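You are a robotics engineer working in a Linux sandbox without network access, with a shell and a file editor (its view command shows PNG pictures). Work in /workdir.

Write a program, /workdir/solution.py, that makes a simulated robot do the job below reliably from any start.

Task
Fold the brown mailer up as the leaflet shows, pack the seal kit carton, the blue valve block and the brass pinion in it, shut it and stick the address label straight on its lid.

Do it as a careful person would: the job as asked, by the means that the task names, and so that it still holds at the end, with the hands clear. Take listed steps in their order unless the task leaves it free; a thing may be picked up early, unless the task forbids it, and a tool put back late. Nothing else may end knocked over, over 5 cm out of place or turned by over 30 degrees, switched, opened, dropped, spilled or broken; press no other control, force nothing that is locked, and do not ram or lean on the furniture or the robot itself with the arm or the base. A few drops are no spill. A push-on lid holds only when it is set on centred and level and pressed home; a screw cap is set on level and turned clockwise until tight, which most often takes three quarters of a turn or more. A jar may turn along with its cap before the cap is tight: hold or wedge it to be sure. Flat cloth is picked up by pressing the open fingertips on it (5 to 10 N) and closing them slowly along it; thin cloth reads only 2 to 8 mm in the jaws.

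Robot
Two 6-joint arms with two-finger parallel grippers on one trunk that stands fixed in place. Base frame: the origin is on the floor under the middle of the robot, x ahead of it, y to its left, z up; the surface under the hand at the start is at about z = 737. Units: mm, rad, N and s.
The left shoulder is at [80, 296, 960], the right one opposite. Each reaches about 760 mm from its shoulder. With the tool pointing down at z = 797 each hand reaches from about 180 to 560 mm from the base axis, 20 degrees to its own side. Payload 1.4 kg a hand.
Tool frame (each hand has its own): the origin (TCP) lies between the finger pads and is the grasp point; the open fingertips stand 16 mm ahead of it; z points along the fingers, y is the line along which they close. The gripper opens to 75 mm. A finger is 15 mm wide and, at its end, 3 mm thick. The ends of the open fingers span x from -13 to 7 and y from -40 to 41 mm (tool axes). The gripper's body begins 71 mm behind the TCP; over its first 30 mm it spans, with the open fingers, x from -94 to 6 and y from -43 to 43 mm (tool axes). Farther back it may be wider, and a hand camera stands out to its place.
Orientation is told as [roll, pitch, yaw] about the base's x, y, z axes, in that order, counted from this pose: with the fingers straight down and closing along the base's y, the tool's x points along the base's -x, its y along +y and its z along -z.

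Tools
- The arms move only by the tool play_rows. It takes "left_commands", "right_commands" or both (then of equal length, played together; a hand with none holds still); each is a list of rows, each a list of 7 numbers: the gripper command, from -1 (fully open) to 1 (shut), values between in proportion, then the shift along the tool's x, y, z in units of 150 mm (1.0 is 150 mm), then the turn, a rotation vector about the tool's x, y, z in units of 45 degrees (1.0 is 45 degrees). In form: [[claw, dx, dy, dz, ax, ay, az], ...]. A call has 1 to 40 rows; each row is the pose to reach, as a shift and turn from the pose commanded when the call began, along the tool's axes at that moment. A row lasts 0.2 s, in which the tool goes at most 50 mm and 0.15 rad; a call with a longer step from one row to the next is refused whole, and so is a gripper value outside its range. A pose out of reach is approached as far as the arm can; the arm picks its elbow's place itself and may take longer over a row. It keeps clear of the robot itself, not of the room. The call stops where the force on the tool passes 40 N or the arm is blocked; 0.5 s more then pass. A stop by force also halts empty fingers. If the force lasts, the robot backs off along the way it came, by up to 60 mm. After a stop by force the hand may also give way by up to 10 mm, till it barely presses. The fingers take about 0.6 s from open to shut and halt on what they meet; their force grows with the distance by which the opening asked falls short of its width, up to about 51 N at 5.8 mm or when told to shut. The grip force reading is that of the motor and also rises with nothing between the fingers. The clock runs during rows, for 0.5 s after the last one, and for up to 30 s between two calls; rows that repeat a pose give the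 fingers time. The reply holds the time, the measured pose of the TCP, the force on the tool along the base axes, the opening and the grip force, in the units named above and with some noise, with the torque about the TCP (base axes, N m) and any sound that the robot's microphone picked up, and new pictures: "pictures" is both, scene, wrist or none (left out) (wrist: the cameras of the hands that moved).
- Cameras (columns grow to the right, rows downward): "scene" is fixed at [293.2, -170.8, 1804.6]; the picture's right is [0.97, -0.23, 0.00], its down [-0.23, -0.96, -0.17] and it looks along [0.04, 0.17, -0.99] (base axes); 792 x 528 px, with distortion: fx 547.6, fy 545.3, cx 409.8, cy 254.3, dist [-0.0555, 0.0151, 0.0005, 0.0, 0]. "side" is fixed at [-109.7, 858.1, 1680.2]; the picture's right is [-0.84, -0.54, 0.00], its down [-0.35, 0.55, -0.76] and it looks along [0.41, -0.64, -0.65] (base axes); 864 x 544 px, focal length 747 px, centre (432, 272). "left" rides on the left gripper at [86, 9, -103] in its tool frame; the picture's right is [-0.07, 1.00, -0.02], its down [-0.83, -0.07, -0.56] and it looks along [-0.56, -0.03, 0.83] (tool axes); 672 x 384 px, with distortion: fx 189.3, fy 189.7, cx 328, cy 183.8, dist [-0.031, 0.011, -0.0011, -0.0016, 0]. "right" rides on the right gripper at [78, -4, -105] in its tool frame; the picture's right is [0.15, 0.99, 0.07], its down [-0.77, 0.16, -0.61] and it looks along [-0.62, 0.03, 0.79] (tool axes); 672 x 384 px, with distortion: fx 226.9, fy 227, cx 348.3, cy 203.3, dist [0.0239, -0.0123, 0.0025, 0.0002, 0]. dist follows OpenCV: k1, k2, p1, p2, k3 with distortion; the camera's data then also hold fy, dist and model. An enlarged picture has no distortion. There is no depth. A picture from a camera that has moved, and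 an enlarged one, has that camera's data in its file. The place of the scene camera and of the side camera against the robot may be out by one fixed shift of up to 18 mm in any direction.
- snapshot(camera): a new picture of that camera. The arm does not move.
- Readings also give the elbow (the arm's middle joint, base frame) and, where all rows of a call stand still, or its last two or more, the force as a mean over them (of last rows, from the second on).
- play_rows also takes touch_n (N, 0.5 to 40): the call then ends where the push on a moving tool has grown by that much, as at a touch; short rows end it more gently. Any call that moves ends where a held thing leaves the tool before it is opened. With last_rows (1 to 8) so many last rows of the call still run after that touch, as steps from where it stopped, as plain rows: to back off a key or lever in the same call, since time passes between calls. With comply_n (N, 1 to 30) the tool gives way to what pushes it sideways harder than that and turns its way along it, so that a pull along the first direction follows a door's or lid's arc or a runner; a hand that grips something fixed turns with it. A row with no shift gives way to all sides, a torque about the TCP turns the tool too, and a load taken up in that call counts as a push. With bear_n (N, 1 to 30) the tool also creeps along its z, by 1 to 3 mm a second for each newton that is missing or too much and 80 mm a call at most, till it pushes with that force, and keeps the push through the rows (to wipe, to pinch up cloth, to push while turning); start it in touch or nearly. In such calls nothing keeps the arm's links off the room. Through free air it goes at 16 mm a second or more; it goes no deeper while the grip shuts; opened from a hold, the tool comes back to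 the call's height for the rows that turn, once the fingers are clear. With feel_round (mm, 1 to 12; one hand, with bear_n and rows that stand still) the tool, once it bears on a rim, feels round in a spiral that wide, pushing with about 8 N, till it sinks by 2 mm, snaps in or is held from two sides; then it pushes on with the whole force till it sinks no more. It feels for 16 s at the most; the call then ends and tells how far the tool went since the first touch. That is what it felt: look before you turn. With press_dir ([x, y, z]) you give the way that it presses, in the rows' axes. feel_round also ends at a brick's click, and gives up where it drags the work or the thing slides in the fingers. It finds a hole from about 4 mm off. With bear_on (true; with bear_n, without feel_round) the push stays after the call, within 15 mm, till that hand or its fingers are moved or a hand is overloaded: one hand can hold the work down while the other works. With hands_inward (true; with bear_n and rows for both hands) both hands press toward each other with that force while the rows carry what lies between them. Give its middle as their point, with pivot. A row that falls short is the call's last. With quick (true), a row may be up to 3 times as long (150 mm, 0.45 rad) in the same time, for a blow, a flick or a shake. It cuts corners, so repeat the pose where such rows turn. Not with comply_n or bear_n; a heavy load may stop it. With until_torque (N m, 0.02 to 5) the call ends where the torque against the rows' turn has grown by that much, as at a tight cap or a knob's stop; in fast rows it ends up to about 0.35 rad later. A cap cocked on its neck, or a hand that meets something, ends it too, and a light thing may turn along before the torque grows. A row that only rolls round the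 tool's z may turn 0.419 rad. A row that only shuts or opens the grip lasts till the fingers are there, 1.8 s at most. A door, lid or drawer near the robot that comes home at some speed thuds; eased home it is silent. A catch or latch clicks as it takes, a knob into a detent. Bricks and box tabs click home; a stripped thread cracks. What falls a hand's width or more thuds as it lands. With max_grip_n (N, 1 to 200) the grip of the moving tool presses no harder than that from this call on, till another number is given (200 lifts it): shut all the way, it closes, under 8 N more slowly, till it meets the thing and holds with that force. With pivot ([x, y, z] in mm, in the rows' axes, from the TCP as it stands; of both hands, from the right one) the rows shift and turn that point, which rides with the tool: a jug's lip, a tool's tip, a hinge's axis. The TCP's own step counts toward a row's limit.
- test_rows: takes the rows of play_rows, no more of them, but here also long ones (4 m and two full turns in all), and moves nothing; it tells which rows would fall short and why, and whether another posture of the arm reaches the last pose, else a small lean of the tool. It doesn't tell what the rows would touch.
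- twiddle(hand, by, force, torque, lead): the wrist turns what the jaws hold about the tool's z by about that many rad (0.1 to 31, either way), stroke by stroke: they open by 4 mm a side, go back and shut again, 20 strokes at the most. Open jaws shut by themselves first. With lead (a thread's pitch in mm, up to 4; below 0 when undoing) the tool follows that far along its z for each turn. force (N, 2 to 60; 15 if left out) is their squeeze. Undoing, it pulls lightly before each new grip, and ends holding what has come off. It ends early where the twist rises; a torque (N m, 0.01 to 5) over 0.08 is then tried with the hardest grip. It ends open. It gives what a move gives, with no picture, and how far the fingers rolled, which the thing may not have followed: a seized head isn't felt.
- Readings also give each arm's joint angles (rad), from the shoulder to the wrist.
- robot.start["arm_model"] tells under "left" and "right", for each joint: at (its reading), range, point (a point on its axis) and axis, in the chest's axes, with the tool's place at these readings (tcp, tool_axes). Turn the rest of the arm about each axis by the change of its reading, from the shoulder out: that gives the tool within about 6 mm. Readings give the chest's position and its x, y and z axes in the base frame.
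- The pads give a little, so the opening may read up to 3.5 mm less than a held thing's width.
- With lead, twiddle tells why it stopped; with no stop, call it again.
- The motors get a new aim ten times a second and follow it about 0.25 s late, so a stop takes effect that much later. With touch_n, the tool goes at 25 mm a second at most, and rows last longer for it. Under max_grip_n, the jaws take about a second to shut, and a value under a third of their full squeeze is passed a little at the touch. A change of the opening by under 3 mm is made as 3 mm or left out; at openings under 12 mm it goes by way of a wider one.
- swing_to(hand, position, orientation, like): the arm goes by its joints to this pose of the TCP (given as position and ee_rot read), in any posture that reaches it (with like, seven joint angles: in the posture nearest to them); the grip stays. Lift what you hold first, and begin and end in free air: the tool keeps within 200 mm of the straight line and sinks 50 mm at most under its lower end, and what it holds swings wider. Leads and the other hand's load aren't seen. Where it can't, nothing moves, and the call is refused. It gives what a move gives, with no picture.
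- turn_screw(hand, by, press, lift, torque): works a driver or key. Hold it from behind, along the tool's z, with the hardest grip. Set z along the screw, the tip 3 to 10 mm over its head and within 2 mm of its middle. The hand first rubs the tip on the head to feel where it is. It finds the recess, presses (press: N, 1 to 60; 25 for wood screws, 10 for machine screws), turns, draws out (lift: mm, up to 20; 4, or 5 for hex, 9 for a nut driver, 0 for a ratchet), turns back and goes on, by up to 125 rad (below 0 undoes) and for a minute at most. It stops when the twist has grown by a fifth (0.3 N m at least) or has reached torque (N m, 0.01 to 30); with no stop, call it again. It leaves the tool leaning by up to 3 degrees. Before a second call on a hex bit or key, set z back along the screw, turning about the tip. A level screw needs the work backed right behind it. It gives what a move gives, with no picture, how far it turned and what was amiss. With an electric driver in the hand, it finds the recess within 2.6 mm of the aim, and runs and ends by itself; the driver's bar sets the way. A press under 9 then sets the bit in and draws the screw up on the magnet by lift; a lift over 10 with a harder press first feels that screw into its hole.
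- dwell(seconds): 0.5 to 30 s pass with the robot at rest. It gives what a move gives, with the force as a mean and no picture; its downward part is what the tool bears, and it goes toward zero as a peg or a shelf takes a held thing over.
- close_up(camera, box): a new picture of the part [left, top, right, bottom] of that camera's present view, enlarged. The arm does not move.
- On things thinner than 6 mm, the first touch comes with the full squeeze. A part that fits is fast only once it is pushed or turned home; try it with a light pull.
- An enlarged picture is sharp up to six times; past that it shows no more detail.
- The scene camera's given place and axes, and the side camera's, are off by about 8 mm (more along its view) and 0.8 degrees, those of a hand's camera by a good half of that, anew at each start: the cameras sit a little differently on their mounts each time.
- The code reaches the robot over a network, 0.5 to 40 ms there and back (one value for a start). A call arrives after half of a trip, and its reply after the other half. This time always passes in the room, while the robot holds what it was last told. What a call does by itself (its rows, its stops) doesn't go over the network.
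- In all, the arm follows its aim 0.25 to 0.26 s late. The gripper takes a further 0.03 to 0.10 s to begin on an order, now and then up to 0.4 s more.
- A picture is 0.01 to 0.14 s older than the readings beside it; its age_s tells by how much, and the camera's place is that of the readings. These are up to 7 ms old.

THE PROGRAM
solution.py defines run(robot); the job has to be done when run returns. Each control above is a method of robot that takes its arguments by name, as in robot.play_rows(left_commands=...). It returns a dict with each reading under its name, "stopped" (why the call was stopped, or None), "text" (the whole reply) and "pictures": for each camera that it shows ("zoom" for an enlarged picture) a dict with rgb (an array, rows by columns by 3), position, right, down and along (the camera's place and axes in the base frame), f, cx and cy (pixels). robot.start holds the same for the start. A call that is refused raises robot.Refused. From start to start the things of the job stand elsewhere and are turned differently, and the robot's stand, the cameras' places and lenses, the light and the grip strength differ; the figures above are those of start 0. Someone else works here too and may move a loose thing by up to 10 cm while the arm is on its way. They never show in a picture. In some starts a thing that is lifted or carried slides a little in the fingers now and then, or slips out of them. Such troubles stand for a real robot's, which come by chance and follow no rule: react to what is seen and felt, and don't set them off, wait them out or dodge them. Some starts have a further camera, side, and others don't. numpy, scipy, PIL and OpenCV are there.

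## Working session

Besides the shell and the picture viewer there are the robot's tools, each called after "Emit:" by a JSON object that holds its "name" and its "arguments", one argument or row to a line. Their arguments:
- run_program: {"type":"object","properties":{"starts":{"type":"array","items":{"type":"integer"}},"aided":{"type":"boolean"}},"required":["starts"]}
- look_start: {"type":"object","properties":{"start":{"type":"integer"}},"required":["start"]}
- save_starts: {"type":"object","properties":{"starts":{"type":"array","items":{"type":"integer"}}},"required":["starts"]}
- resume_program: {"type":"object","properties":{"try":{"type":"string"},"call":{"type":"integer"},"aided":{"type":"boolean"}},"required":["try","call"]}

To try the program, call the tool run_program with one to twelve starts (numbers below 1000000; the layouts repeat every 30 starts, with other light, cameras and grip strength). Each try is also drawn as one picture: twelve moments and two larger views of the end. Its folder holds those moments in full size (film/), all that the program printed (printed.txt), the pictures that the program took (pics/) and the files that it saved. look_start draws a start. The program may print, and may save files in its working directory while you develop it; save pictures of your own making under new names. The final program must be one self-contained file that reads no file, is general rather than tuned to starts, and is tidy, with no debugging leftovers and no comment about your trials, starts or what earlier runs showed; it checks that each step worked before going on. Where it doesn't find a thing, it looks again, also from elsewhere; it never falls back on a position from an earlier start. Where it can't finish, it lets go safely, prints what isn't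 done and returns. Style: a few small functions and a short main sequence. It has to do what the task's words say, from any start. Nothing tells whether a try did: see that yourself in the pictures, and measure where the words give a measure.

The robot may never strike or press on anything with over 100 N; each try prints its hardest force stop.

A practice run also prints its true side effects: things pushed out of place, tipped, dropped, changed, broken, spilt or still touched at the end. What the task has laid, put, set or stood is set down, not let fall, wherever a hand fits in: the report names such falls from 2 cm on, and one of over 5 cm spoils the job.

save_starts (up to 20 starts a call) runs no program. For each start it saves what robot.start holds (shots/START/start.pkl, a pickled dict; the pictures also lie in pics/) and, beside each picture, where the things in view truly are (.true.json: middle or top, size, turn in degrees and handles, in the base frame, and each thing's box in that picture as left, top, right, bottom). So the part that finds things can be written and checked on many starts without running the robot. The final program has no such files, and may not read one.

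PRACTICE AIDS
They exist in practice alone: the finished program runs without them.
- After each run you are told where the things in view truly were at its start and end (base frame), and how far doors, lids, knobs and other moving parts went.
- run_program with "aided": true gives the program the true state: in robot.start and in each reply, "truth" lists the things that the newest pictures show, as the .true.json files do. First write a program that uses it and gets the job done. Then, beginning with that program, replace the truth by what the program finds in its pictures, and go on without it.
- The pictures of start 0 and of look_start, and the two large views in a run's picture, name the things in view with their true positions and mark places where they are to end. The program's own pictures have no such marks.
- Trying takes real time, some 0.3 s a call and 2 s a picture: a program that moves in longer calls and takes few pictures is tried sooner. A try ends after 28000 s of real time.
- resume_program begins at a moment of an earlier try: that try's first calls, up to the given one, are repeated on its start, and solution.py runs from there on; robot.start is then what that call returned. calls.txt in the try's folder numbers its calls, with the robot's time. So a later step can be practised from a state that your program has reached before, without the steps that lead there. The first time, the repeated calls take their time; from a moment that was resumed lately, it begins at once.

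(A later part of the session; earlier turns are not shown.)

```bash
cd /workdir && ls && wc -l src/*.py && cat src/kin.py src/motion.py
```

```text
__pycache__
ba.py
cal0.py
cal1.py
dry.py
ed.py
errs.pkl
exp
feas.py
feas2.py
fit0.py
geo.py
kin0.py
last
lay.py
lg
mk
mont.py
off.py
old
pics
runs
scan
shots
sm
solution.py
src
start0
t.py
t2.py
t3.py
t4.py
tab.py
tops.pkl
var.py
  123 src/bench.py
  124 src/dev.py
  168 src/find.py
  221 src/fold.py
  115 src/kin.py
   70 src/label.py
   36 src/main.py
  142 src/model.py
  134 src/motion.py
  146 src/pack.py
  113 src/shut.py
  161 src/vision.py
 1553 total
import re
from copy import deepcopy
from functools import partial

import cv2
import numpy as np
from scipy import ndimage
from scipy.spatial import cKDTree
from scipy.spatial.transform import Rotation

X, Y, Z = np.eye(3)
LEVEL = X + Y


class Failed(Exception):
    """A step could not be done."""


# ---------------------------------------------------------------- geometry

def vec(*a):
    return np.array(a, float)


def unit(v):
    return np.asarray(v) / np.linalg.norm(v, axis=-1, keepdims=True)


def dot(a, b):
    return (a * b).sum(-1)


def spin(degrees):
    """The matrix of a rotation vector given in degrees."""
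    return cv2.Rodrigues(np.radians(degrees))[0]


def toward(a, b, degrees):
    """The direction that lies so many degrees from a toward b."""
    return a * np.cos(np.radians(degrees)) + b * np.sin(np.radians(degrees))


def attitude(pointing, camera_side):
    """Tool axes with the fingers along `pointing` and the hand camera toward `camera_side`."""
    z = unit(pointing)
    y = unit(np.cross(z, camera_side))
    return np.column_stack([np.cross(y, z), y, z])


# ---------------------------------------------------------------- arms

DOWN = attitude(-Z, -X)
TIP = vec(-2, 0, 16)
STIFFNESS = vec(1400, 1400, 1400, 175, 175, 175)  # N mm for each degree
CHEST, SHOULDER = (vec(0, 0, 800), 0, (153, 410, 61)), (vec(60, 300, 900), 0, (45, 45, 100))
JOINT_RANGE = np.array([[-148, 173], [-88, 118], [24, 175], [-88, 88], [-88, 88], [-118, 118]])


def shoulder(sign):
    return vec(60, 300 * sign, 960)


def joints(sign, p, R):
    """Joint angles in degrees that put the fingertips at these poses; sign is 1 for the left arm, -1 for the right."""
    wrist, (x, y, z) = p - R @ (TIP + (44, 0, 166.3)) - shoulder(sign), np.moveaxis(R, -1, 0)
    out = unit(wrist * LEVEL)
    across, pitch = out @ spin(-90 * Z), np.arctan2(-z @ Z, dot(z, out))
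    r, h = dot(wrist, out) - 20 - 74 * np.cos(pitch), wrist @ Z + 74 * np.sin(pitch)
    upper, fore, d = 264, np.hypot(245, 60), np.clip(np.hypot(r, h), 20, 516.2)
    lift = np.arctan2(r, h) - np.arccos((upper ** 2 + d ** 2 - fore ** 2) / (2 * upper * d))
    elbow = np.pi - np.arccos((upper ** 2 + fore ** 2 - d ** 2) / (2 * upper * fore)) + np.arctan2(60, 245)
    return np.degrees([np.arctan2(out @ Y, out @ X), lift, elbow, pitch - lift - elbow + np.pi / 2,
                       np.arcsin(dot(z, across)), np.arctan2(dot(x, across), dot(y, across))]).T


def chain(sign, q):
    """A point on each joint's axis, and the axes."""
    pan = spin(q[0] * Z)
    upper, fore, wrist = (pan @ spin(a * Y) for a in np.cumsum(q[1:4]) - (0, 90, 90))
    links = [shoulder(sign), pan @ (20, 0, 0), upper @ (0, 0, 264), fore @ (245, 0, 60), wrist @ (74, 0, 0), 0 * X]
    return np.cumsum(links, axis=0), np.array([Z, pan @ Y, pan @ Y, pan @ Y, wrist @ Z, wrist @ spin(q[4] * Z) @ X])


def bent(sign, p, R, bends):
    """Where a pose of the fingertips gets to when the joints turn on by `bends`."""
    points, axes = chain(sign, joints(sign, p, R))
    for point, axis, bend in zip(points[::-1], axes[::-1], bends[::-1]):
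        turn = spin(axis * bend)
        p, R = point + turn @ (p - point), turn @ R
    return p, R


def leeway(sign, p, R):
    """Degrees that the joints have left at these poses; below zero a pose is out of reach."""
    q = joints(sign, p, R)
    stretch = 257 - 258 * np.cos(np.radians(q[..., 2] / 2 - 7))
    return np.minimum(np.minimum(q - JOINT_RANGE[:, 0], JOINT_RANGE[:, 1] - q).min(-1), stretch)


def skin(gap):
    """Points on a hand and its camera, from the fingertips and in the hand's axes."""
    half = [(x, gap / 2 + y, -d) for d, y, xs in ((0, 2, (-6, 6)), (36, 10, (-38, 8)), (72, 26, (-92, -43, 8))) for x in xs]
    half += [(8, 44, -105), (-94, 44, -105), (108, 12, -138), (96, 12, -122), (94, 12, -153), (-12, 30, -200), (-72, 30, -200)]
    return np.vstack([half, np.multiply(half, (1, -1, 1))])


def outside(points, middle, heading, half):
    """How far the nearest of the points is from an upright block."""
    return (abs((points - middle) @ spin(heading * Z)) - half).max(-1).min(-1)


def room(blocks, sign, p, R, gap):
    """The leeway of the joints or, where that is less, half of the mm that the hand has to spare beside the blocks."""
    points = p[..., None, :] + skin(gap) @ np.swapaxes(R, -1, -2)
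    return np.min([leeway(sign, p, R)] + [outside(points, *block) / 2 - 5 for block in blocks], axis=0)


def to(p=None, R=None, gap=None, force=0 * X, speed=150, wait=0):
    """A waypoint of the fingertips and the force they press with there; a pose or gap left out stays."""
    return p, R, gap, force, speed, wait


class Hand:
    """One arm. `at` and `axes` tell where its fingertips are; `p`, `R`, `gap` and `push` what they were told."""

    def __init__(self, side, reading):
        self.side, self.sign = side, 1 if side == "left" else -1
        self.error = np.zeros(17)  # joint zeros, shift and tilt of the shoulder, shift and turn of the camera
        self.contact = 0 * X  # from the fingertips to where the hand presses, in its own axes
        self.read(reading)
        self.gap = self.width
        self.relax()

    def read(self, reading):
        R = Rotation.from_euler("xyz", reading[self.side + "_ee_rot"]).as_matrix() @ DOWN
        self.reading = reading[self.side + "_position"] + R @ TIP, R
        self.width = reading[self.side + "_grip_width"]

    def relax(self):
        self.aim, self.push = self.reading, 0 * X
        self.p, self.R = self.true(*self.aim)

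    @property
    def at(self):
        return self.true(*self.reading)[0]

    @property
    def axes(self):
        return self.true(*self.reading)[1]

    @property
    def force(self):
        """What the fingertips press with, reckoned from how far the joints are bent."""
        q = joints(self.sign, *self.reading)
        points, axes = chain(self.sign, q)
        return np.linalg.pinv(np.cross(axes, self.reading[0] - points) / STIFFNESS[:, None]) @ (joints(self.sign, *self.aim) - q)

    def true(self, p, R):
        """The true pose that goes with one read from the motors."""
        p, R = bent(self.sign, p, R, self.error[:6])
        root, tilt = shoulder(self.sign), spin([*self.error[9:11], 0])
        return root + self.error[6:9] + tilt @ (p - root), tilt @ R

    def aim_for(self, p, R, force):
        """The pose to tell the motors, so that the soft joints press with `force` at the true pose (p, R)."""
        root, tilt = shoulder(self.sign), spin([*self.error[9:11], 0])
        p, R = root + (p - root - self.error[6:9]) @ tilt, tilt.T @ R
        points, axes = chain(self.sign, joints(self.sign, p, R))
        return bent(self.sign, p, R, np.cross(axes, p + R @ self.contact - points) @ force / STIFFNESS - self.error[:6])

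    def order(self, p, R, gap, force):
        """The same, but kept off the robot's chest."""
        p, R = self.aim_for(p, R, force)
        return p + max(0, 11 - outside(p + skin(gap) @ R.T, *CHEST)) * X, R

    def steps(self, waypoints):
        """One (place, axes, gap, force) for each row along the waypoints."""
        steps = [(self.p, self.R, self.gap, self.push)]
        for *goal, speed, wait in waypoints:
            p, R, gap, force = steps[-1]
            p1, R1, gap1, force1 = (old if new is None else new for old, new in zip(steps[-1], goal))
            turn = Rotation.from_matrix(R.T @ R1).as_rotvec(degrees=True)
            (a, A), (b, B) = self.aim_for(p, R, force), self.aim_for(p1, R1, force1)
            count = max(np.linalg.norm(p1 - p) / (0.2 * speed), np.linalg.norm(b - a) / 35,
                        Rotation.from_matrix(A.T @ B).magnitude() / 0.12, abs(gap1 - gap) / 25, 1)
            for k in np.linspace(0, 1, int(np.ceil(count)) + 1)[1:]:
                steps.append((p + (p1 - p) * k, R @ spin(turn * k), gap + (gap1 - gap) * k, force + (force1 - force) * k))
            steps += steps[-1:] * round(wait / 0.2)
        return steps[1:]

    def row(self, *step):
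        (p0, R0), (p, R), gap = self.aim, self.order(*step), step[2]
        shift = (p - R @ TIP - p0 + R0 @ TIP) @ R0 / 150
        turn = Rotation.from_matrix(R0.T @ R).as_rotvec(degrees=True) / 45
        return [float(v) for v in (np.clip(1 - gap / 37.5, -1, 1), *shift, *turn)]


class Arms:
    def __init__(self, robot):
        self.robot, self.heard = robot, ""
        self.left, self.right = self.hands = [Hand(side, robot.start) for side in ("left", "right")]

    def note(self, reply):
        """Takes the readings from a reply. A thing that leaves the fingers shows in their width, so that stop is let pass."""
        self.heard += reply["text"]
        trouble = reply["stopped"] or "out of reach" in reply["text"] and "a pose was out of reach"
        for hand in self.hands:
            hand.read(reply)
            if trouble:
                hand.relax()
        if trouble and "left the tool" not in trouble:
            raise Failed(trouble)

    def swing(self, hand, p, R):
        """Goes through free air by the joints."""
        place, axes = aim = hand.order(p, R, hand.gap, 0 * X)
        angles = Rotation.from_matrix(axes @ DOWN).as_euler("xyz")
        self.note(self.robot.swing_to(hand=hand.side, position=(place - axes @ TIP).tolist(), orientation=angles.tolist()))
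        hand.p, hand.R, hand.push, hand.aim = p, R, 0 * X, aim

    def move(self, paths, **options):
        """Plays {hand: waypoints} together."""
        self.play({hand: hand.steps(path) for hand, path in paths.items()}, **options)

    def play(self, steps, **options):
        count = min(max(map(len, steps.values())), 40)
        part = {hand: steps.get(hand) or hand.steps([to(force=None)]) for hand in self.hands}
        part = {hand: (s + s[-1:] * count)[:count] for hand, s in part.items()}
        reply = self.robot.play_rows(**{h.side + "_commands": [h.row(*step) for step in s] for h, s in part.items()}, **options)
        for hand, s in part.items():
            hand.p, hand.R, hand.gap, hand.push = s[-1]
            hand.aim = hand.order(*s[-1])
        self.note(reply)
        rest = {hand: s[count:] for hand, s in steps.items()}
        if reply["stopped"]:
            log('stop', reply["stopped"][:60])  #DEV
            row = int(re.search(r"row (\d+)", reply["stopped"])[1])
            rest = {hand: hand.steps([to(*s[row - 1])]) + steps.get(hand, [])[row:] for hand, s in part.items()}
        if any(rest.values()):
            self.play(rest, **options)

    def go(self, hand, *waypoints, **options):
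        self.move({hand: waypoints}, **options)

    def settle(self, hand):
        """Makes up for what friction keeps a free hand short of its goal, and returns that much."""
        short = hand.p - hand.at
        self.go(hand, to(hand.p + short))
        return short
```

```bash
cd /workdir && cat src/bench.py src/main.py src/dev.py
```

```text
# ---------------------------------------------------------------- the work bench

TABLE = ground(vec(500, 50, 0), 900, 1500, 5)


class Bench(Arms):
    """The arms together with the cameras and with what is known of the things."""

    def __init__(self, robot):
        super().__init__(robot)
        self.box, self.label, self.parts, self.plan = Mailer(380, 0, 740, 0), None, {}, {}
        self.scene_error, self.blocks, self.free_top = np.zeros(6), [CHEST, SHOULDER], None

    def view(self, hand):
        reply = self.robot.snapshot(camera=hand.side)
        return View(reply["pictures"][hand.side], hand.error, hand)

    def overview(self, middle=None, radius=None):
        """The scene camera's picture: all of it, or enlarged around a place."""
        if middle is None:
            return View(self.robot.snapshot(camera="scene")["pictures"]["scene"], self.scene_error)
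        whole = View(self.robot.start["pictures"]["scene"], self.scene_error)
        ring = whole.pixels(middle + radius * CIRCLE)
        part = np.clip([ring.min(0), ring.max(0)], 0, whole.light.shape[::-1]).astype(int)
        return View(self.robot.close_up(camera="scene", box=part.ravel().tolist())["pictures"]["zoom"], self.scene_error)

    def locate(self):
        """Sees where the mailer has got to and how its creases stand. Returns the picture."""
        for span in 0, 300, 600:
            box = deepcopy(self.box)
            if span:
                self.park()
                turns = box.pose[3] + np.arange(-60, 61, 12)
                box.pose[:] = np.append(*spot(self.overview(), box.pattern(), box.pose[:3], span, span, turns)[1:])
            view = self.overview(box(60, 0, 0), 340)
            keep(self, view)  #DEV
            count = align([view], box, [(box.pose, (20, 20, 0, 6))] + [(angle, 8) for angle in box.fold.values() if angle % 90])
            located(self, view, count / len(silhouette(box.faces(), view.camera()[0], 0)[0]), box)  #DEV
            if count > 0.55 * len(silhouette(box.faces(), view.camera()[0], 0)[0]):
                self.box = box
                return view
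        raise Failed("the mailer is not to be seen as it should be")

    def check_folds(self):
        """Sees to it that no card shows any more where the folded panels lay."""
        view, points = self.locate(), self.box(ground(100 * X, 480, 520, 5).reshape(-1, 3))
        brown = sample(view.brown, view.pixels(points)[None])[0]
        card = [covered(self.box.faces(), view.camera()[0], points + 8 * way) for way in CIRCLE[::3]]
        bare = covered(Mailer(*self.box.pose).faces(), self.box(1e4 * Z), points) & ~np.any(card, 0) & (self.inland(points) > 10)
        limit = (np.nanmedian(brown[np.all(card, 0)]) + np.nanmedian(brown[~np.any(card, 0)])) / 2
        log('  stray', 25 * (brown[bare] > limit).sum())  #DEV
        self.expect(25 * (brown[bare] > limit).sum() < 1800, "a flap has not stayed folded")

    def inland(self, points):
        """How far points are from the table's edge and from whatever stands on it for good."""
        return ndimage.map_coordinates(self.free_top, np.moveaxis(points - TABLE[0, 0], -1, 0)[:2] / 5, order=1, cval=-99)

    def easiest(self, hand, places, attitudes, gap, enough=15, blocks=()):
        """The room and the attitude of the first choice that has enough of it at all these places, or else the most."""
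        rooms = [min(enough, *(room([*self.blocks, *blocks], hand.sign, *pose, gap)
                               for p in places for pose in ((p, R), hand.aim_for(p, R, 0 * X)))) for R in attitudes]
        return max(rooms), attitudes[np.argmax(rooms)]

    def work(self, hand, *waypoints, **options):
        """Plays waypoints given in the mailer's axes. If the other hand holds it down, that one braces against the push."""
        steps, other = {hand: hand.steps(self.box.placed(hand.sign, *w) for w in waypoints)}, self.other(hand)
        if other.push[2] < -5:
            steps[other] = [(other.p, other.R, other.gap, other.push * Z - 0.65 * force * LEVEL) for *_, force in steps[hand]]
        self.play(steps, **options)

    def other(self, hand):
        return self.right if hand is self.left else self.left

    def reach(self, hand, p, R):
        self.swing(hand, *self.box.placed(hand.sign, p, R)[:2])

    def where(self, hand):
        return self.box.local(hand.at) * (1, hand.sign, 1)

    def meets(self, hand):
        """Whether something stands against the hand's push."""
        return hand.force @ unit(hand.push) > 1.6

    def pinches(self, hand, least, most, what):
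        self.expect(least < hand.width < most, f"the fingers are {hand.width:.0f} mm apart on {what}")

    def park(self, *hands):
        for hand in hands or self.hands:
            aside = vec(0, 540 * hand.sign, 960)
            if not np.allclose(hand.p, aside):
                self.swing(hand, aside, attitude(-Z, -Y * hand.sign))

    def expect(self, condition, complaint):
        if not condition:
            raise Failed(complaint)


class Rehearsal(Bench):
    """Goes through the steps in thought only, and notes the hands' poses in the mailer's axes."""

    def __init__(self, bench):
        super().__init__(bench.robot)
        self.label, self.blocks, self.poses = bench.label, bench.blocks, {}
        self.left.error, self.right.error = bench.left.error, bench.right.error

    def play(self, steps, **options):
        for hand in steps:
            for hand.p, hand.R, hand.gap, hand.push in steps[hand]:
                hand.reading = hand.p, hand.R
                for p, R in hand.reading, hand.aim_for(hand.p, hand.R, hand.push):
                    roughly = hand.sign, *p // 12, *R.ravel() // 0.15, hand.gap // 15
                    self.poses[roughly] = hand.sign, self.box.local(p), R, hand.gap

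    def swing(self, hand, p, R):
        self.play({hand: [(p, R, hand.gap, 0 * X)]})

    def meets(self, hand):
        return True

    def expect(self, condition, complaint):
        pass


# ---------------------------------------------------------------- the job

# For each step: how the mailer is slid to its place, what is fetched for it, and the step itself.
STEPS = {
    "raise the front wall": (drag, None, raise_front),
    "bend the front wall": (drag, None, bend_front),
    **{f"fold the {side} front ear": (drag, None, partial(fold_front_ear, side=side)) for side in ("left", "right")},
    **{f"fold the {side} back ear": (drag, None, partial(fold_back_ear, side=side)) for side in ("right", "left")},
    "roll the left wall": (drag, None, first_side),
    "roll the right wall": (shift, None, second_side),
    **{"pack the " + name: (shift, partial(fetch, name=name), partial(stow, name=name)) for name in PARTS},
    "shut the lid": (shift, None, shut_lid),
    "stick the label on": (partial(drag, grip=vec(0, 85, 75), force=8), peel_label, stick_label)}


def set_up(bench):
    make_plan(bench)
    clear_parts(bench)


def lay_out(bench):
    bench.locate()
    make_room(bench, next(iter(STEPS)))
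    calibrate(bench, bench.box)


def carry_out(bench, name):
    _, get, action = STEPS[name]
    make_room(bench, name)
    if get:
        get(bench)
    action(bench)
    bench.check_folds()
    del bench.plan[name]


import time, json, pickle, base64, zlib
np.set_printoptions(precision=1, suppress=True, linewidth=200)
RETRUE = True; TRUTH = {}; LAST = {}; CAMS = {}; NPIC = [0]; CALLS = [0]; REPLY = [None]; SOUNDS = []
def log(*a):
    with open('log.txt', 'a') as f: print(*a, file=f)
def short(n): return ''.join(w[0] for w in n.replace('brown mailer ', '').split()).upper()
class Spy:
    def __init__(s, robot):
        s.robot, s.start, s.Refused = robot, robot.start, robot.Refused; s.see(robot.start)
    def see(s, r):
        TRUTH.update({t['name']: t for t in r.get('truth', [])})
        if 't' in r: REPLY[0] = r
        SOUNDS.extend(l for l in r.get('text', '').split('\n') if 'sound' in l.lower() or 'click' in l or 'thud' in l)
        return r
    def __getattr__(s, n):
        def call(**k):
            r = getattr(s.robot, n)(**k); CALLS[0] += 1
            return s.see(r)
        return call
def true_box():
    m = TRUTH['brown mailer']
    return Mailer(m['centre'][0], m['centre'][1], m['centre'][2] - 1.5, m['yaw'] + 90)
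def state(A, tag=''):
    if isinstance(A, Rehearsal): return
    m = TRUTH.get('brown mailer', {})
    loc = A.box.local if A.box else (lambda p: p)
    f = lambda v: ','.join(f'{x:.0f}' for x in v)
    items = {h.side[0]: f"({f(loc(h.at))} e {f(loc(h.p)-loc(h.at))} w{h.width:.0f} F{','.join(f'{x:.1f}' for x in (h.force@A.box.R if A.box else h.force))} N{np.linalg.norm(REPLY[0][h.side+'_ft_force']):.0f})" for h in A.hands}
    for h in A.hands:
        if np.abs(h.at - LAST.get(h.side, 0)).max() < 1.5 and np.abs(h.p - LAST.get(h.side + 'p', 0)).max() < .1: del items[h.side[0]]
        else: LAST[h.side] = h.at; LAST[h.side + 'p'] = h.p
    if m:
        now = np.r_[m['centre'], m['yaw'] + 90, m['tilt']]
        if np.abs(now - LAST.get('m', 0)).max() > 1.5: items['box'] = f(now); LAST['m'] = now
    for k in 'carton', 'block', 'pinion', 'label':
        if NAMES[k] in TRUTH:
            t = TRUTH[NAMES[k]]; now = np.r_[t['centre'], t['yaw'], t['tilt']]
            if np.abs(now - LAST.setdefault('@' + k, now)).max() > 1.5: p, h = gauge(now[:3], now[3]); items[k] = f(np.r_[loc(p), h - A.box.pose[3], now[4]]); LAST['@' + k] = now
    items.update({short(n): round(t['now']) for n, t in sorted(TRUTH.items()) if 'now' in t and abs(t['now'] - LAST.get(short(n), 0)) > 1.5})
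    log(f"[{tag}] {REPLY[0].get('t'):.0f}", ' '.join(f'{k}={v}' for k, v in items.items()), *SOUNDS); SOUNDS.clear()
    LAST.update(items)
def proj(c, P):
    d = np.atleast_2d(P) - c['position']; z = d @ c['along']
    return np.c_[c['cx'] + c['f'] * (d @ c['right']) / z, c['cy'] + c['f'] * (d @ c['down']) / z]
def shot(A, tag='', p=(0, 0, 60), size=260, cam='side'):
    if isinstance(A, Rehearsal): return
    p = A.box(p)
    if cam not in A.robot.start['pictures']: cam = 'scene'
    c = A.robot.start['pictures'][cam]; u = proj(c, p)[0]; r = size * c['f'] / ((p - c['position']) @ c['along']); H, W = c['rgb'].shape[:2]
    box = [int(max(0, u[0] - r)), int(max(0, u[1] - r * .63)), int(min(W, u[0] + r)), int(min(H, u[1] + r * .63))]
    rgb = A.robot.snapshot(camera=cam)['pictures'][cam]['rgb'] if cam in ('left', 'right') else A.robot.close_up(camera=cam, box=box)['pictures']['zoom']['rgb']
    save(rgb, tag)
def save(rgb, tag=''):
    im = np.ascontiguousarray(rgb[:, :, ::-1]); NPIC[0] += 1
    cv2.putText(im, tag, (5, 50), 0, 0.9, (0, 0, 255), 2)
    cv2.imwrite(f's{NPIC[0]:02d}.jpg', im)
def overlay(view, thing, tag=''):
    im = view.data['rgb'].copy()
    for c, _ in thing.faces():
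        P = np.vstack([np.linspace(a, b, 12) for a, b in zip(c, np.roll(c, -1, 0))])
        cv2.polylines(im, [(view.pixels(P) * 16).astype(np.int32)], True, (255, 0, 0), 1, cv2.LINE_AA, 4)
    save(im, tag)
def freeze(o):
    if isinstance(o, (Mailer, Label, Need)): return ('@' + type(o).__name__, o.__dict__)
    return {k: freeze(v) for k, v in o.items()} if isinstance(o, dict) else o
def thaw(o):
    if isinstance(o, tuple) and isinstance(o[0], str) and o[0][0] == '@':
        n = object.__new__(globals()[o[0][1:]]); n.__dict__.update(o[1]); return n
    return {k: thaw(v) for k, v in o.items()} if isinstance(o, dict) else o
NAMES = dict(mailer='brown mailer', label='address label', carton='seal kit carton', block='blue valve block', pinion='brass pinion')
GAUGE = []; NK = [0]
def gauge(p, h=0):
    if not GAUGE: return np.array(p, float), h
    T, E = Mailer(*GAUGE[0]), Mailer(*GAUGE[1]); return E(T.local(np.array(p))), h + E.pose[3] - T.pose[3]
def keep(A, *views):
    NK[0] += 1
    if 'DRY' not in globals(): pickle.dump(dict(views=[(v.data, v.hand and v.hand.side, v.reading) for v in views], err={h.side: h.error for h in A.hands}, se=A.scene_error, box=freeze(A.box), truth=TRUTH, gauge=GAUGE, parts=A.parts), open(f'k{NK[0]:02d}.pkl', 'wb'))
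def spotted(A, name, score, place, heading, n):
    t = TRUTH.get(NAMES[name]); e = ''
    if t: p, h = gauge(t['centre'], t['yaw']); e = f"err {(place - p)[:2]} {(heading - h + 45) % 90 - 45:.0f}"
    log(f'  {name} {score:.2f} n{n} {place[:2].round()} {heading:.0f} {e}')
def located(A, view, count, box):
    e = ''
    if TRUTH: T = true_box(); e = f"err {(box.pose - np.append(*gauge(T.pose[:3], T.pose[3])))[[0, 1, 3]]}"
    log(f'  loc k{NK[0]} {count:.2f} {box.pose[[0, 1, 3]].round()} {e}', *(f'{short(k)}={v[0]:.0f}' for k, v in box.fold.items() if v % 90))
    if count < .7: overlay(view, box, f'k{NK[0]}')
def calibrated(A, count, n):
    if TRUTH: GAUGE[:] = true_box().pose, A.box.pose.copy()
    log('  cal', count, n, A.box.pose, TRUTH and GAUGE[1] - GAUGE[0], A.scene_error, *(h.error[:6] for h in A.hands))
def verdict(A):
    if not TRUTH: return
    T = true_box(); L = TRUTH['address label']
    log('VERDICT label', T.local(np.array(L['centre'])), (L['yaw'] + 90 - T.pose[3] + 90) % 180 - 90, L['tilt'], 'lid', T.local(np.array(TRUTH.get('brown mailer lid', L)['centre'])), *(f"{short(n)}={t['now']:.0f}" for n, t in sorted(TRUTH.items()) if 'now' in t and abs(t['now'] - 90) > 3))
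def checkpoint(A, name):
    cams = {k: dict(c, rgb=c['rgb'].shape) for k, c in A.robot.start['pictures'].items()}
    rest = freeze({k: v for k, v in A.__dict__.items() if k not in ('robot', 'hands', 'left', 'right', 'heard')})
    open(f'ck_{name}.pkl', 'wb').write(zlib.compress(pickle.dumps(dict(call=CALLS[0], hands=[h.__dict__ for h in A.hands], rest=rest, cams=cams, truth=TRUTH, gauge=GAUGE))))
    log(f'== {name} call {CALLS[0]}')
def run(robot):
    import traceback
    robot = Spy(robot); A = Bench(robot); names = [n for n, _ in STAGES]; first = 0
    if RESUME:
        d = pickle.loads(zlib.decompress(base64.b64decode(RESUME[1]))); first = names.index(RESUME[0]); CALLS[0] = d['call']
        for h, s in zip(A.hands, d['hands']): h.__dict__.update(s)
        A.__dict__.update(thaw(d['rest'])); TRUTH.update(d['truth']); GAUGE[:] = d['gauge']
        robot.start = dict(robot.start, pictures={k: dict(c, rgb=np.zeros(c['rgb'], np.uint8)) for k, c in d['cams'].items()})
    try:
        for name, step in STAGES[first:]:
            checkpoint(A, name)
            if name == STOP: break
            step(A); state(A, name + ' done')
    except Exception as e:
        log('EXC', repr(e)[:300], [f'{f.name}:{f.lineno}' for f in traceback.extract_tb(e.__traceback__)][1:]); state(A, 'exc')
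        log(*[l for l in REPLY[0]['text'].split('\n') if 'reach' in l]); shot(A, 'exc')
STAGES = [('survey', survey), ('setup', set_up), ('layout', lay_out)] + [(k, partial(carry_out, name=n)) for k, n in zip('front bend earL earR bearR bearL rollL rollR carton block pinion shut label'.split(), STEPS)] + [('end', lambda A: (A.park(), A.robot.snapshot(camera='scene'), verdict(A), shot(A, 'end', (0, 0, 74), 150), shot(A, 'end', (0, 0, 74), 150, 'scene')))]
def wrench(A, h, about):
    q = joints(h.sign, *h.reading); P, W = chain(h.sign, q)
    w = np.linalg.solve(np.c_[np.cross(W, h.reading[0] - P), W], (joints(h.sign, *h.aim) - q) * STIFFNESS)
    return w[:3] @ A.box.R, (w[3:] + np.cross(h.at - A.box(about), w[:3])) @ A.box.R
def tipshot(A, h, tag='', r=70):
    c = A.robot.snapshot(camera=h.side)['pictures'][h.side]; u = proj(c, h.reading[0])[0]
    save(A.robot.close_up(camera=h.side, box=[int(u[0] - r), int(u[1] - r * .6), int(u[0] + r), int(u[1] + r * .6)])['pictures']['zoom']['rgb'], tag)
```

```bash
cd /workdir && cat src/model.py src/vision.py
```

```text
# ---------------------------------------------------------------- the mailer

def blank():
    """The panels of the flat blank: name -> (parent, the way it lies from its crease, crease, outline).
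    x runs from the middle of the floor toward the lid, y to the left."""
    def across(*half):
        return np.array(half + tuple((x, -y) for x, y in half[::-1]))

    def along(*half):
        return np.array(half + tuple((-x, y) for x, y in half[::-1]))

    panels = {"floor": (None, X, 0, across((-66.5, 108.3), (66.5, 108.3))),
              "front": ("floor", -X, 66.5, across((-138.4, 105), (-66.5, 105))),
              "back": ("floor", X, 66.5, across((66.5, 105), (139.4, 105))),
              "lid": ("back", X, 139.4, across((139.4, 97), (268.5, 97))),
              "tuck": ("lid", X, 268.5, across((268.5, 92.3), (315.6, 92.3), (329.7, 85.8), (335.6, 72.5)))}
    ear = np.array([(69.5, 105), (69.5, 166.6), (120.8, 166.6), (134.3, 141.5), (136.7, 105)])
    wing = np.array([(141.5, 97), (146.6, 114.9), (157, 130.4), (175.8, 147), (196.7, 160.3), (239.6, 160.3), (262, 97)])
    for side, s in ("left", 1), ("right", -1):
        panels[side + " front ear"] = "front", s * Y, 105, ear * (-1, s)
        panels[side + " back ear"] = "back", s * Y, 105, ear * (1, s)
        panels[side + " wing"] = "lid", s * Y, 97, wing * (1, s)
        panels[side + " outer"] = "floor", s * Y, 108.3, along((67.4, 108.3), (67.4, 181.3)) * (1, s)
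        panels[side + " top"] = side + " outer", s * Y, 181.3, along((63.6, 181.3), (63.4, 188)) * (1, s)
        panels[side + " inner"] = side + " top", s * Y, 188, along((63.4, 188), (60.5, 258.4)) * (1, s)
    return panels


PANELS = blank()


class Mailer:
    """Where the mailer lies (x, y, the table's height, heading) and how far each crease is folded."""
    thickness = 2

    def __init__(self, *pose):
        self.pose = vec(*pose)
        self.fold = {name: np.zeros(1) for name in PANELS}

    @property
    def R(self):
        return spin(self.pose[3] * Z)

    def __call__(self, *p):
        """From the mailer's axes to the robot's."""
        return self.pose[:3] + np.squeeze(p) @ self.R.T

    def local(self, p):
        return (p - self.pose[:3]) @ self.R

    def placed(self, sign, p, R, gap=None, force=0 * X, *rest):
        """Takes a waypoint from the mailer's axes, with y counted toward the hand's own side, to the robot's."""
        mirror = vec(1, sign, 1)
        axes = self.R * mirror
        return (None if p is None else self(p * mirror), None if R is None else axes @ R * mirror, gap, axes @ force, *rest)

    def folded(self, degrees, *names):
        for name in names:
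            self.fold[name][:] = degrees

    def frames(self):
        """For each panel the axes and the origin that carry it from the flat blank to its place."""
        frames = {None: (self.R, self(0, 0, 1.5))}
        for name, (parent, out, crease, _) in PANELS.items():
            R, origin = frames[parent]
            turned = R @ spin(vec(out[1], -out[0], 0) * self.fold[name])
            frames[name] = turned, origin + (R - turned) @ out * crease
        return frames

    def faces(self):
        """Each panel's corners and normal."""
        frames = self.frames()
        return [(frames[name][1] + panel[3] @ frames[name][0].T[:2], frames[name][0][:, 2]) for name, panel in PANELS.items()]

    def pattern(self):
        faces = [(self.local(corners), CARD) for corners, _ in self.faces()]
        return np.median([corners[:, 2].max() for corners, _ in faces]), 8, faces

    @staticmethod
    def edges(brown, light):
        """How much each point along some outward lines of pixels looks like the card's edge."""
        card = brown[:, :-12] > np.nanpercentile(np.append(brown[:, 0], 0.4), 65) - 0.15
        return (brown[:, 4:-8] - brown[:, 8:-4]) * card * (light[:, 12:] > 0.45 * light[:, :-12])


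class Label:
    """Where the label lies: its middle, and the heading of its long side."""
    thickness = 0

    def __init__(self, *pose):
        self.pose = vec(*pose)

    def faces(self):
        return [(self.pose[:3] + oblong(-48, 48, -32, 32, 0) @ spin(self.pose[3] * Z).T, Z)]

    @staticmethod
    def edges(brown, light):
        return np.log(light[:, 4:-8] / light[:, 8:-4])


def oblong(x0, x1, y0, y1, z):
    return vec((x0, y0, z), (x1, y0, z), (x1, y1, z), (x0, y1, z))


def covered(faces, eye, points):
    """Which rays from the eye through these points meet one of the faces."""
    hit = np.zeros(len(points), bool)
    for corners, normal in faces:
        depth = (corners[0] - eye) @ normal / ((points - eye) @ normal + 1e-9)
        inward = np.cross(normal, np.roll(corners, -1, 0) - corners)
        sides = (eye + (points - eye) * depth[:, None]) @ inward.T - (corners * inward).sum(1)
        hit |= (depth > 0) & ((sides >= 0).all(1) | (sides <= 0).all(1))
    return hit


def rim(box):
    """Points along the mailer's outline as seen from above, and the directions out of it."""
    weights, _, _, out = silhouette(box.faces(), box(1e4 * Z), 0)
    return (weights @ np.vstack([corners for corners, _ in box.faces()]))[::4], out[::4]


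def silhouette(faces, eye, thickness):
    """Points of the faces' edges that stand against the background, as weights of the corners;
    also the shift from the middle of the card to its skin, and the directions along and out of the edges."""
    corners = np.vstack([c for c, _ in faces])
    rows, first, pick = [], 0, np.eye(len(corners))
    for face, normal in faces:
        for i in range(len(face)):
            a, b = first + i, first + (i + 1) % len(face)
            edge = corners[b] - corners[a]
            out = unit(np.cross(edge, corners[a] - eye))
            out *= np.sign(out @ (corners[a] - face.mean(0)))
            rest = normal * np.sign(normal @ out) * thickness / 2, unit(edge), out
            for k in np.linspace(0, 1, int(np.linalg.norm(edge) / 4) + 2)[1:-1]:
                rows.append((pick[a] * (1 - k) + pick[b] * k, *rest))
        first += len(face)
    weights, skin, along, out = map(np.array, zip(*rows))
    points = weights @ corners
    free = ~covered(faces, eye, points + out) & ~covered(faces, eye, points + 4 * out)
    return weights[free], skin[free], along[free], out[free]


# ---------------------------------------------------------------- seeing

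ARM_SPREAD = vec(1, 1, 1, 3, 3, 3, 10, 5, 3, 0.8, 0.8, 4, 4, 4, 0.3, 0.3, 0.3)
SCENE_SPREAD = vec(25, 25, 15, 0.6, 0.6, 0.6)


class View:
    """A picture. Its camera's place is put right by `error`, which may get better known later."""

    def __init__(self, picture, error, hand=None):
        self.data, self.error, self.hand, self.reading = picture, error, hand, hand and hand.reading
        self.rgb = cv2.GaussianBlur(picture["rgb"].astype("f"), (0, 0), 0.8)
        self.light = self.rgb.mean(2)
        self.brown = (self.rgb[..., 0] - self.rgb[..., 2]) / (self.light + 20)

    def camera(self):
        eye, axes = self.data["position"], np.column_stack([self.data[k] for k in ("right", "down", "along")])
        if not self.hand:
            return eye + self.error[:3], spin(self.error[3:]) @ axes
        (p0, R0), (p, R) = self.reading, self.hand.true(*self.reading)
        return p + R @ ((eye - p0) @ R0 + self.error[11:14]), R @ spin(self.error[14:]) @ R0.T @ axes

    def pixels(self, points):
        (eye, axes), lens = self.camera(), self.data
        d = (points - eye) @ axes
        x, y = np.moveaxis(d[..., :2] / np.maximum(d[..., 2:], 1), -1, 0).clip(-9, 9)
        r, (k1, k2, p1, p2, k3) = np.minimum(x * x + y * y, 6), lens.get("dist", np.zeros(5))
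        bulge = 1 + r * (k1 + r * (k2 + r * k3))
        return np.stack([lens["cx"] + lens["f"] * (x * bulge + 2 * p1 * x * y + p2 * (r + 2 * x * x)),
                         lens["cy"] + lens.get("fy", lens["f"]) * (y * bulge + p1 * (r + 2 * y * y) + 2 * p2 * x * y)], -1)


def sample(image, pixels):
    return cv2.remap(image, pixels.astype("f"), None, cv2.INTER_LINEAR, borderValue=(np.nan,) * 3)


def match_edges(view, thing, reach):
    """Pairs the thing's silhouette with the edges that the picture shows within `reach` pixels of it.
    Returns a function of the thing's corners that tells by how many pixels each pair misses."""
    faces = thing.faces()
    weights, skin, along, out = silhouette(faces, view.camera()[0], thing.thickness)
    points = weights @ np.vstack([c for c, _ in faces]) + skin
    here, ahead, outside = view.pixels(np.array([points, points + along, points + out]))
    normal = unit((ahead - here)[:, ::-1] * (1, -1) + 1e-9)
    normal *= np.sign((normal * (outside - here)).sum(1))[:, None]
    offsets = np.arange(-reach - 3, reach + 3.1, 0.5)
    lines = here[:, None] + offsets[:, None] * normal[:, None]
    step = np.nan_to_num(thing.edges(sample(view.brown, lines), sample(view.light, lines)))
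    found = step.max(1) > 0.07
    goal = (here * normal).sum(1) + offsets[6:-6][step.argmax(1)]
    return lambda corners: ((view.pixels(weights @ corners + skin) * normal).sum(1) - goal)[found]


def match_fingertips(views):
    """The same for a hand's open fingertips: they are what stays dark in all of its pictures."""
    view, light = views[0], np.max([v.light for v in views], axis=0)

    def tips(back=0):
        p, R = view.hand.true(*view.reading)
        return view.pixels(p + np.array([(6, 39, -back), (6, -39, -back)]) @ R.T)

    seen = []
    for tip, root in zip(tips(), tips(20)):
        near = tip + np.moveaxis(np.mgrid[-22:22:0.25, -22:22:0.25], 0, -1)
        patch = sample(light, near)
        dark = near[patch < np.percentile(patch, (3, 50)).mean()]
        ahead = dark @ unit(tip - root)
        seen.append(dark[ahead > ahead.max() - 2].mean(0))
    return lambda corners: np.tile((tips() - seen).ravel(), 100)


def align(views, thing, unknowns, reach=24, also=()):
    """Tunes the unknowns, given as (array, spread), until the thing's silhouette fits the pictures.
    Returns how many points of it lie on an edge in the end."""
    spread = np.concatenate([np.broadcast_to(s, len(a)) for a, s in unknowns])
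    start = np.concatenate([a for a, _ in unknowns])

    def misses(change):
        values = iter(start + change * spread)
        for array, _ in unknowns:
            array[:] = [next(values) for _ in array]
        corners = np.vstack([c for c, _ in thing.faces()])
        return np.concatenate([match(corners) for match in matches])

    change, nudges = np.zeros(len(start)), np.eye(len(start))
    for width in np.geomspace(reach, 3, 7).round():
        matches = [match_edges(view, thing, width) for view in views] + list(also)
        miss = misses(change)
        slope = np.column_stack([misses(change + 0.01 * nudge) - miss for nudge in nudges]) / 0.01
        step = 0 * change
        for _ in range(6):
            weighted = slope.T / (1 + ((miss + slope @ step) * 4 / width) ** 2) / (10 * width)
            step = -np.linalg.solve(weighted @ slope + nudges, weighted @ miss + change)
        change += step
        miss = misses(change)
    return (abs(miss) < 1.5).sum()


def rough_shift(views, box):
    """By how much the mailer has to be shifted to have the most card inside its outline and the least outside."""
    (points, out), shifts = rim(box), ground(0 * X, 160, 160, 5).reshape(-1, 1, 3)
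    card = [[sample(view.brown, view.pixels(points + shifts + k * out)) for k in (-24, -8, 8, 24)] for view in views]
    return shifts[np.nansum(np.einsum("vksp,k->svp", card, (1, 1, -1, -1)), axis=(1, 2)).argmax(), 0]


def solid(outline, height, sides, top):
    return [(oblong(*outline, height * k), colour) for k, colour in ((0, sides), (0.5, sides), (1, top))]


# How the things look on a table that is GREY: height, mm for each pixel, and coloured faces.
GREY, CARD = vec(150, 150, 150), vec(190, 155, 110)
CIRCLE = np.array([toward(X, Y, a) for a in range(0, 360, 20)])
PATTERNS = {
    "label": (75, 4, [(oblong(-24, 94, -60, 60, 75), (70, 70, 70)), (oblong(-48, 48, -32, 32, 75), (185, 185, 182))]),
    "carton": (16, 2.5, solid((-35, 35, -23, 23), 16, (105, 103, 98), (190, 190, 185)) + [(oblong(-35, 35, 6, 23, 16), (85, 150, 105))]),
    "block": (16, 2.5, solid((-33, 33, -16, 16), 16, (20, 55, 125), (30, 85, 170))),
    "pinion": (16, 2.5, [(17 * CIRCLE, (85, 72, 50)), (17 * CIRCLE + 16 * Z, (130, 110, 75))])}


def ground(middle, length, width, step):
    """A level grid of points around `middle`."""
    return middle + np.moveaxis(np.mgrid[-length / 2:length / 2:step, -width / 2:width / 2:step, :1][..., 0], 0, -1)


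def table_colour(view, grid):
    pixels = view.pixels(grid)
    brown = sample(view.brown, pixels)
    return np.nanmedian(sample(view.rgb, pixels)[brown < np.nanpercentile(brown, 30) + 0.15], axis=0)


def contrast(rgb, table):
    """How colours differ from the table's: lighter, warmer, greener, and in all. Great differences level off at 1."""
    shades = np.nan_to_num(np.log((rgb + 15) / (table + 15)), nan=-1) @ vec((0.3, 0.3, 0.3), (1, 0, -1), (-1, 2, -1)).T
    size = np.linalg.norm(shades, axis=-1, keepdims=True)
    return (np.dstack([shades, size]) / np.hypot(size, 0.3)).astype("f")


def spot(view, pattern, middle, length, width, turns=range(0, 360, 12), under=GREY):
    """Seeks a thing on a part of the table. Returns how well it matches (1 at best), its place and its heading."""
    height, coarse, faces = pattern
    for step in coarse, coarse / 2.5:
        eye = view.camera()[0] - middle
        r = int((max(np.linalg.norm(corners[:, :2], axis=1).max() for corners, _ in faces) + 6 * coarse) / step)
        grid, found = ground(middle + height * Z, length + 2 * r * step, width + 2 * r * step, step), []
        seen = contrast(sample(view.rgb, view.pixels(grid)), table_colour(view, grid[::2, ::2]))
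        for angle in turns:
            drawn = np.tile(under, (2 * r + 1, 2 * r + 1, 1))
            for corners, colour in faces:
                rays = corners @ spin(angle * Z).T - eye
                outline = (eye + rays * (height - eye[2]) / rays[:, 2:])[:, 1::-1] / step + r
                cv2.fillPoly(drawn, [np.int32(outline * 16)], tuple(colour), shift=4)
            ideal = contrast(drawn, under)
            near = ndimage.distance_transform_edt(ideal[..., 3] == 0) * step < 5.5 * coarse
            match = (2 * cv2.matchTemplate(seen, ideal, cv2.TM_CCORR)
                     - cv2.matchTemplate((seen ** 2).sum(2), near.astype("f"), cv2.TM_CCORR)) / (ideal ** 2).sum()
            found.append((match.max(), grid[r:-r, r:-r].reshape(-1, 3)[match.argmax()] - height * Z, angle))
        score, middle, heading = max(found, key=lambda f: f[0])
        length, width, turns = 6 * coarse, 6 * coarse, heading + np.arange(-8, 9)
    return score, middle, (heading + 180) % 360 - 180
```

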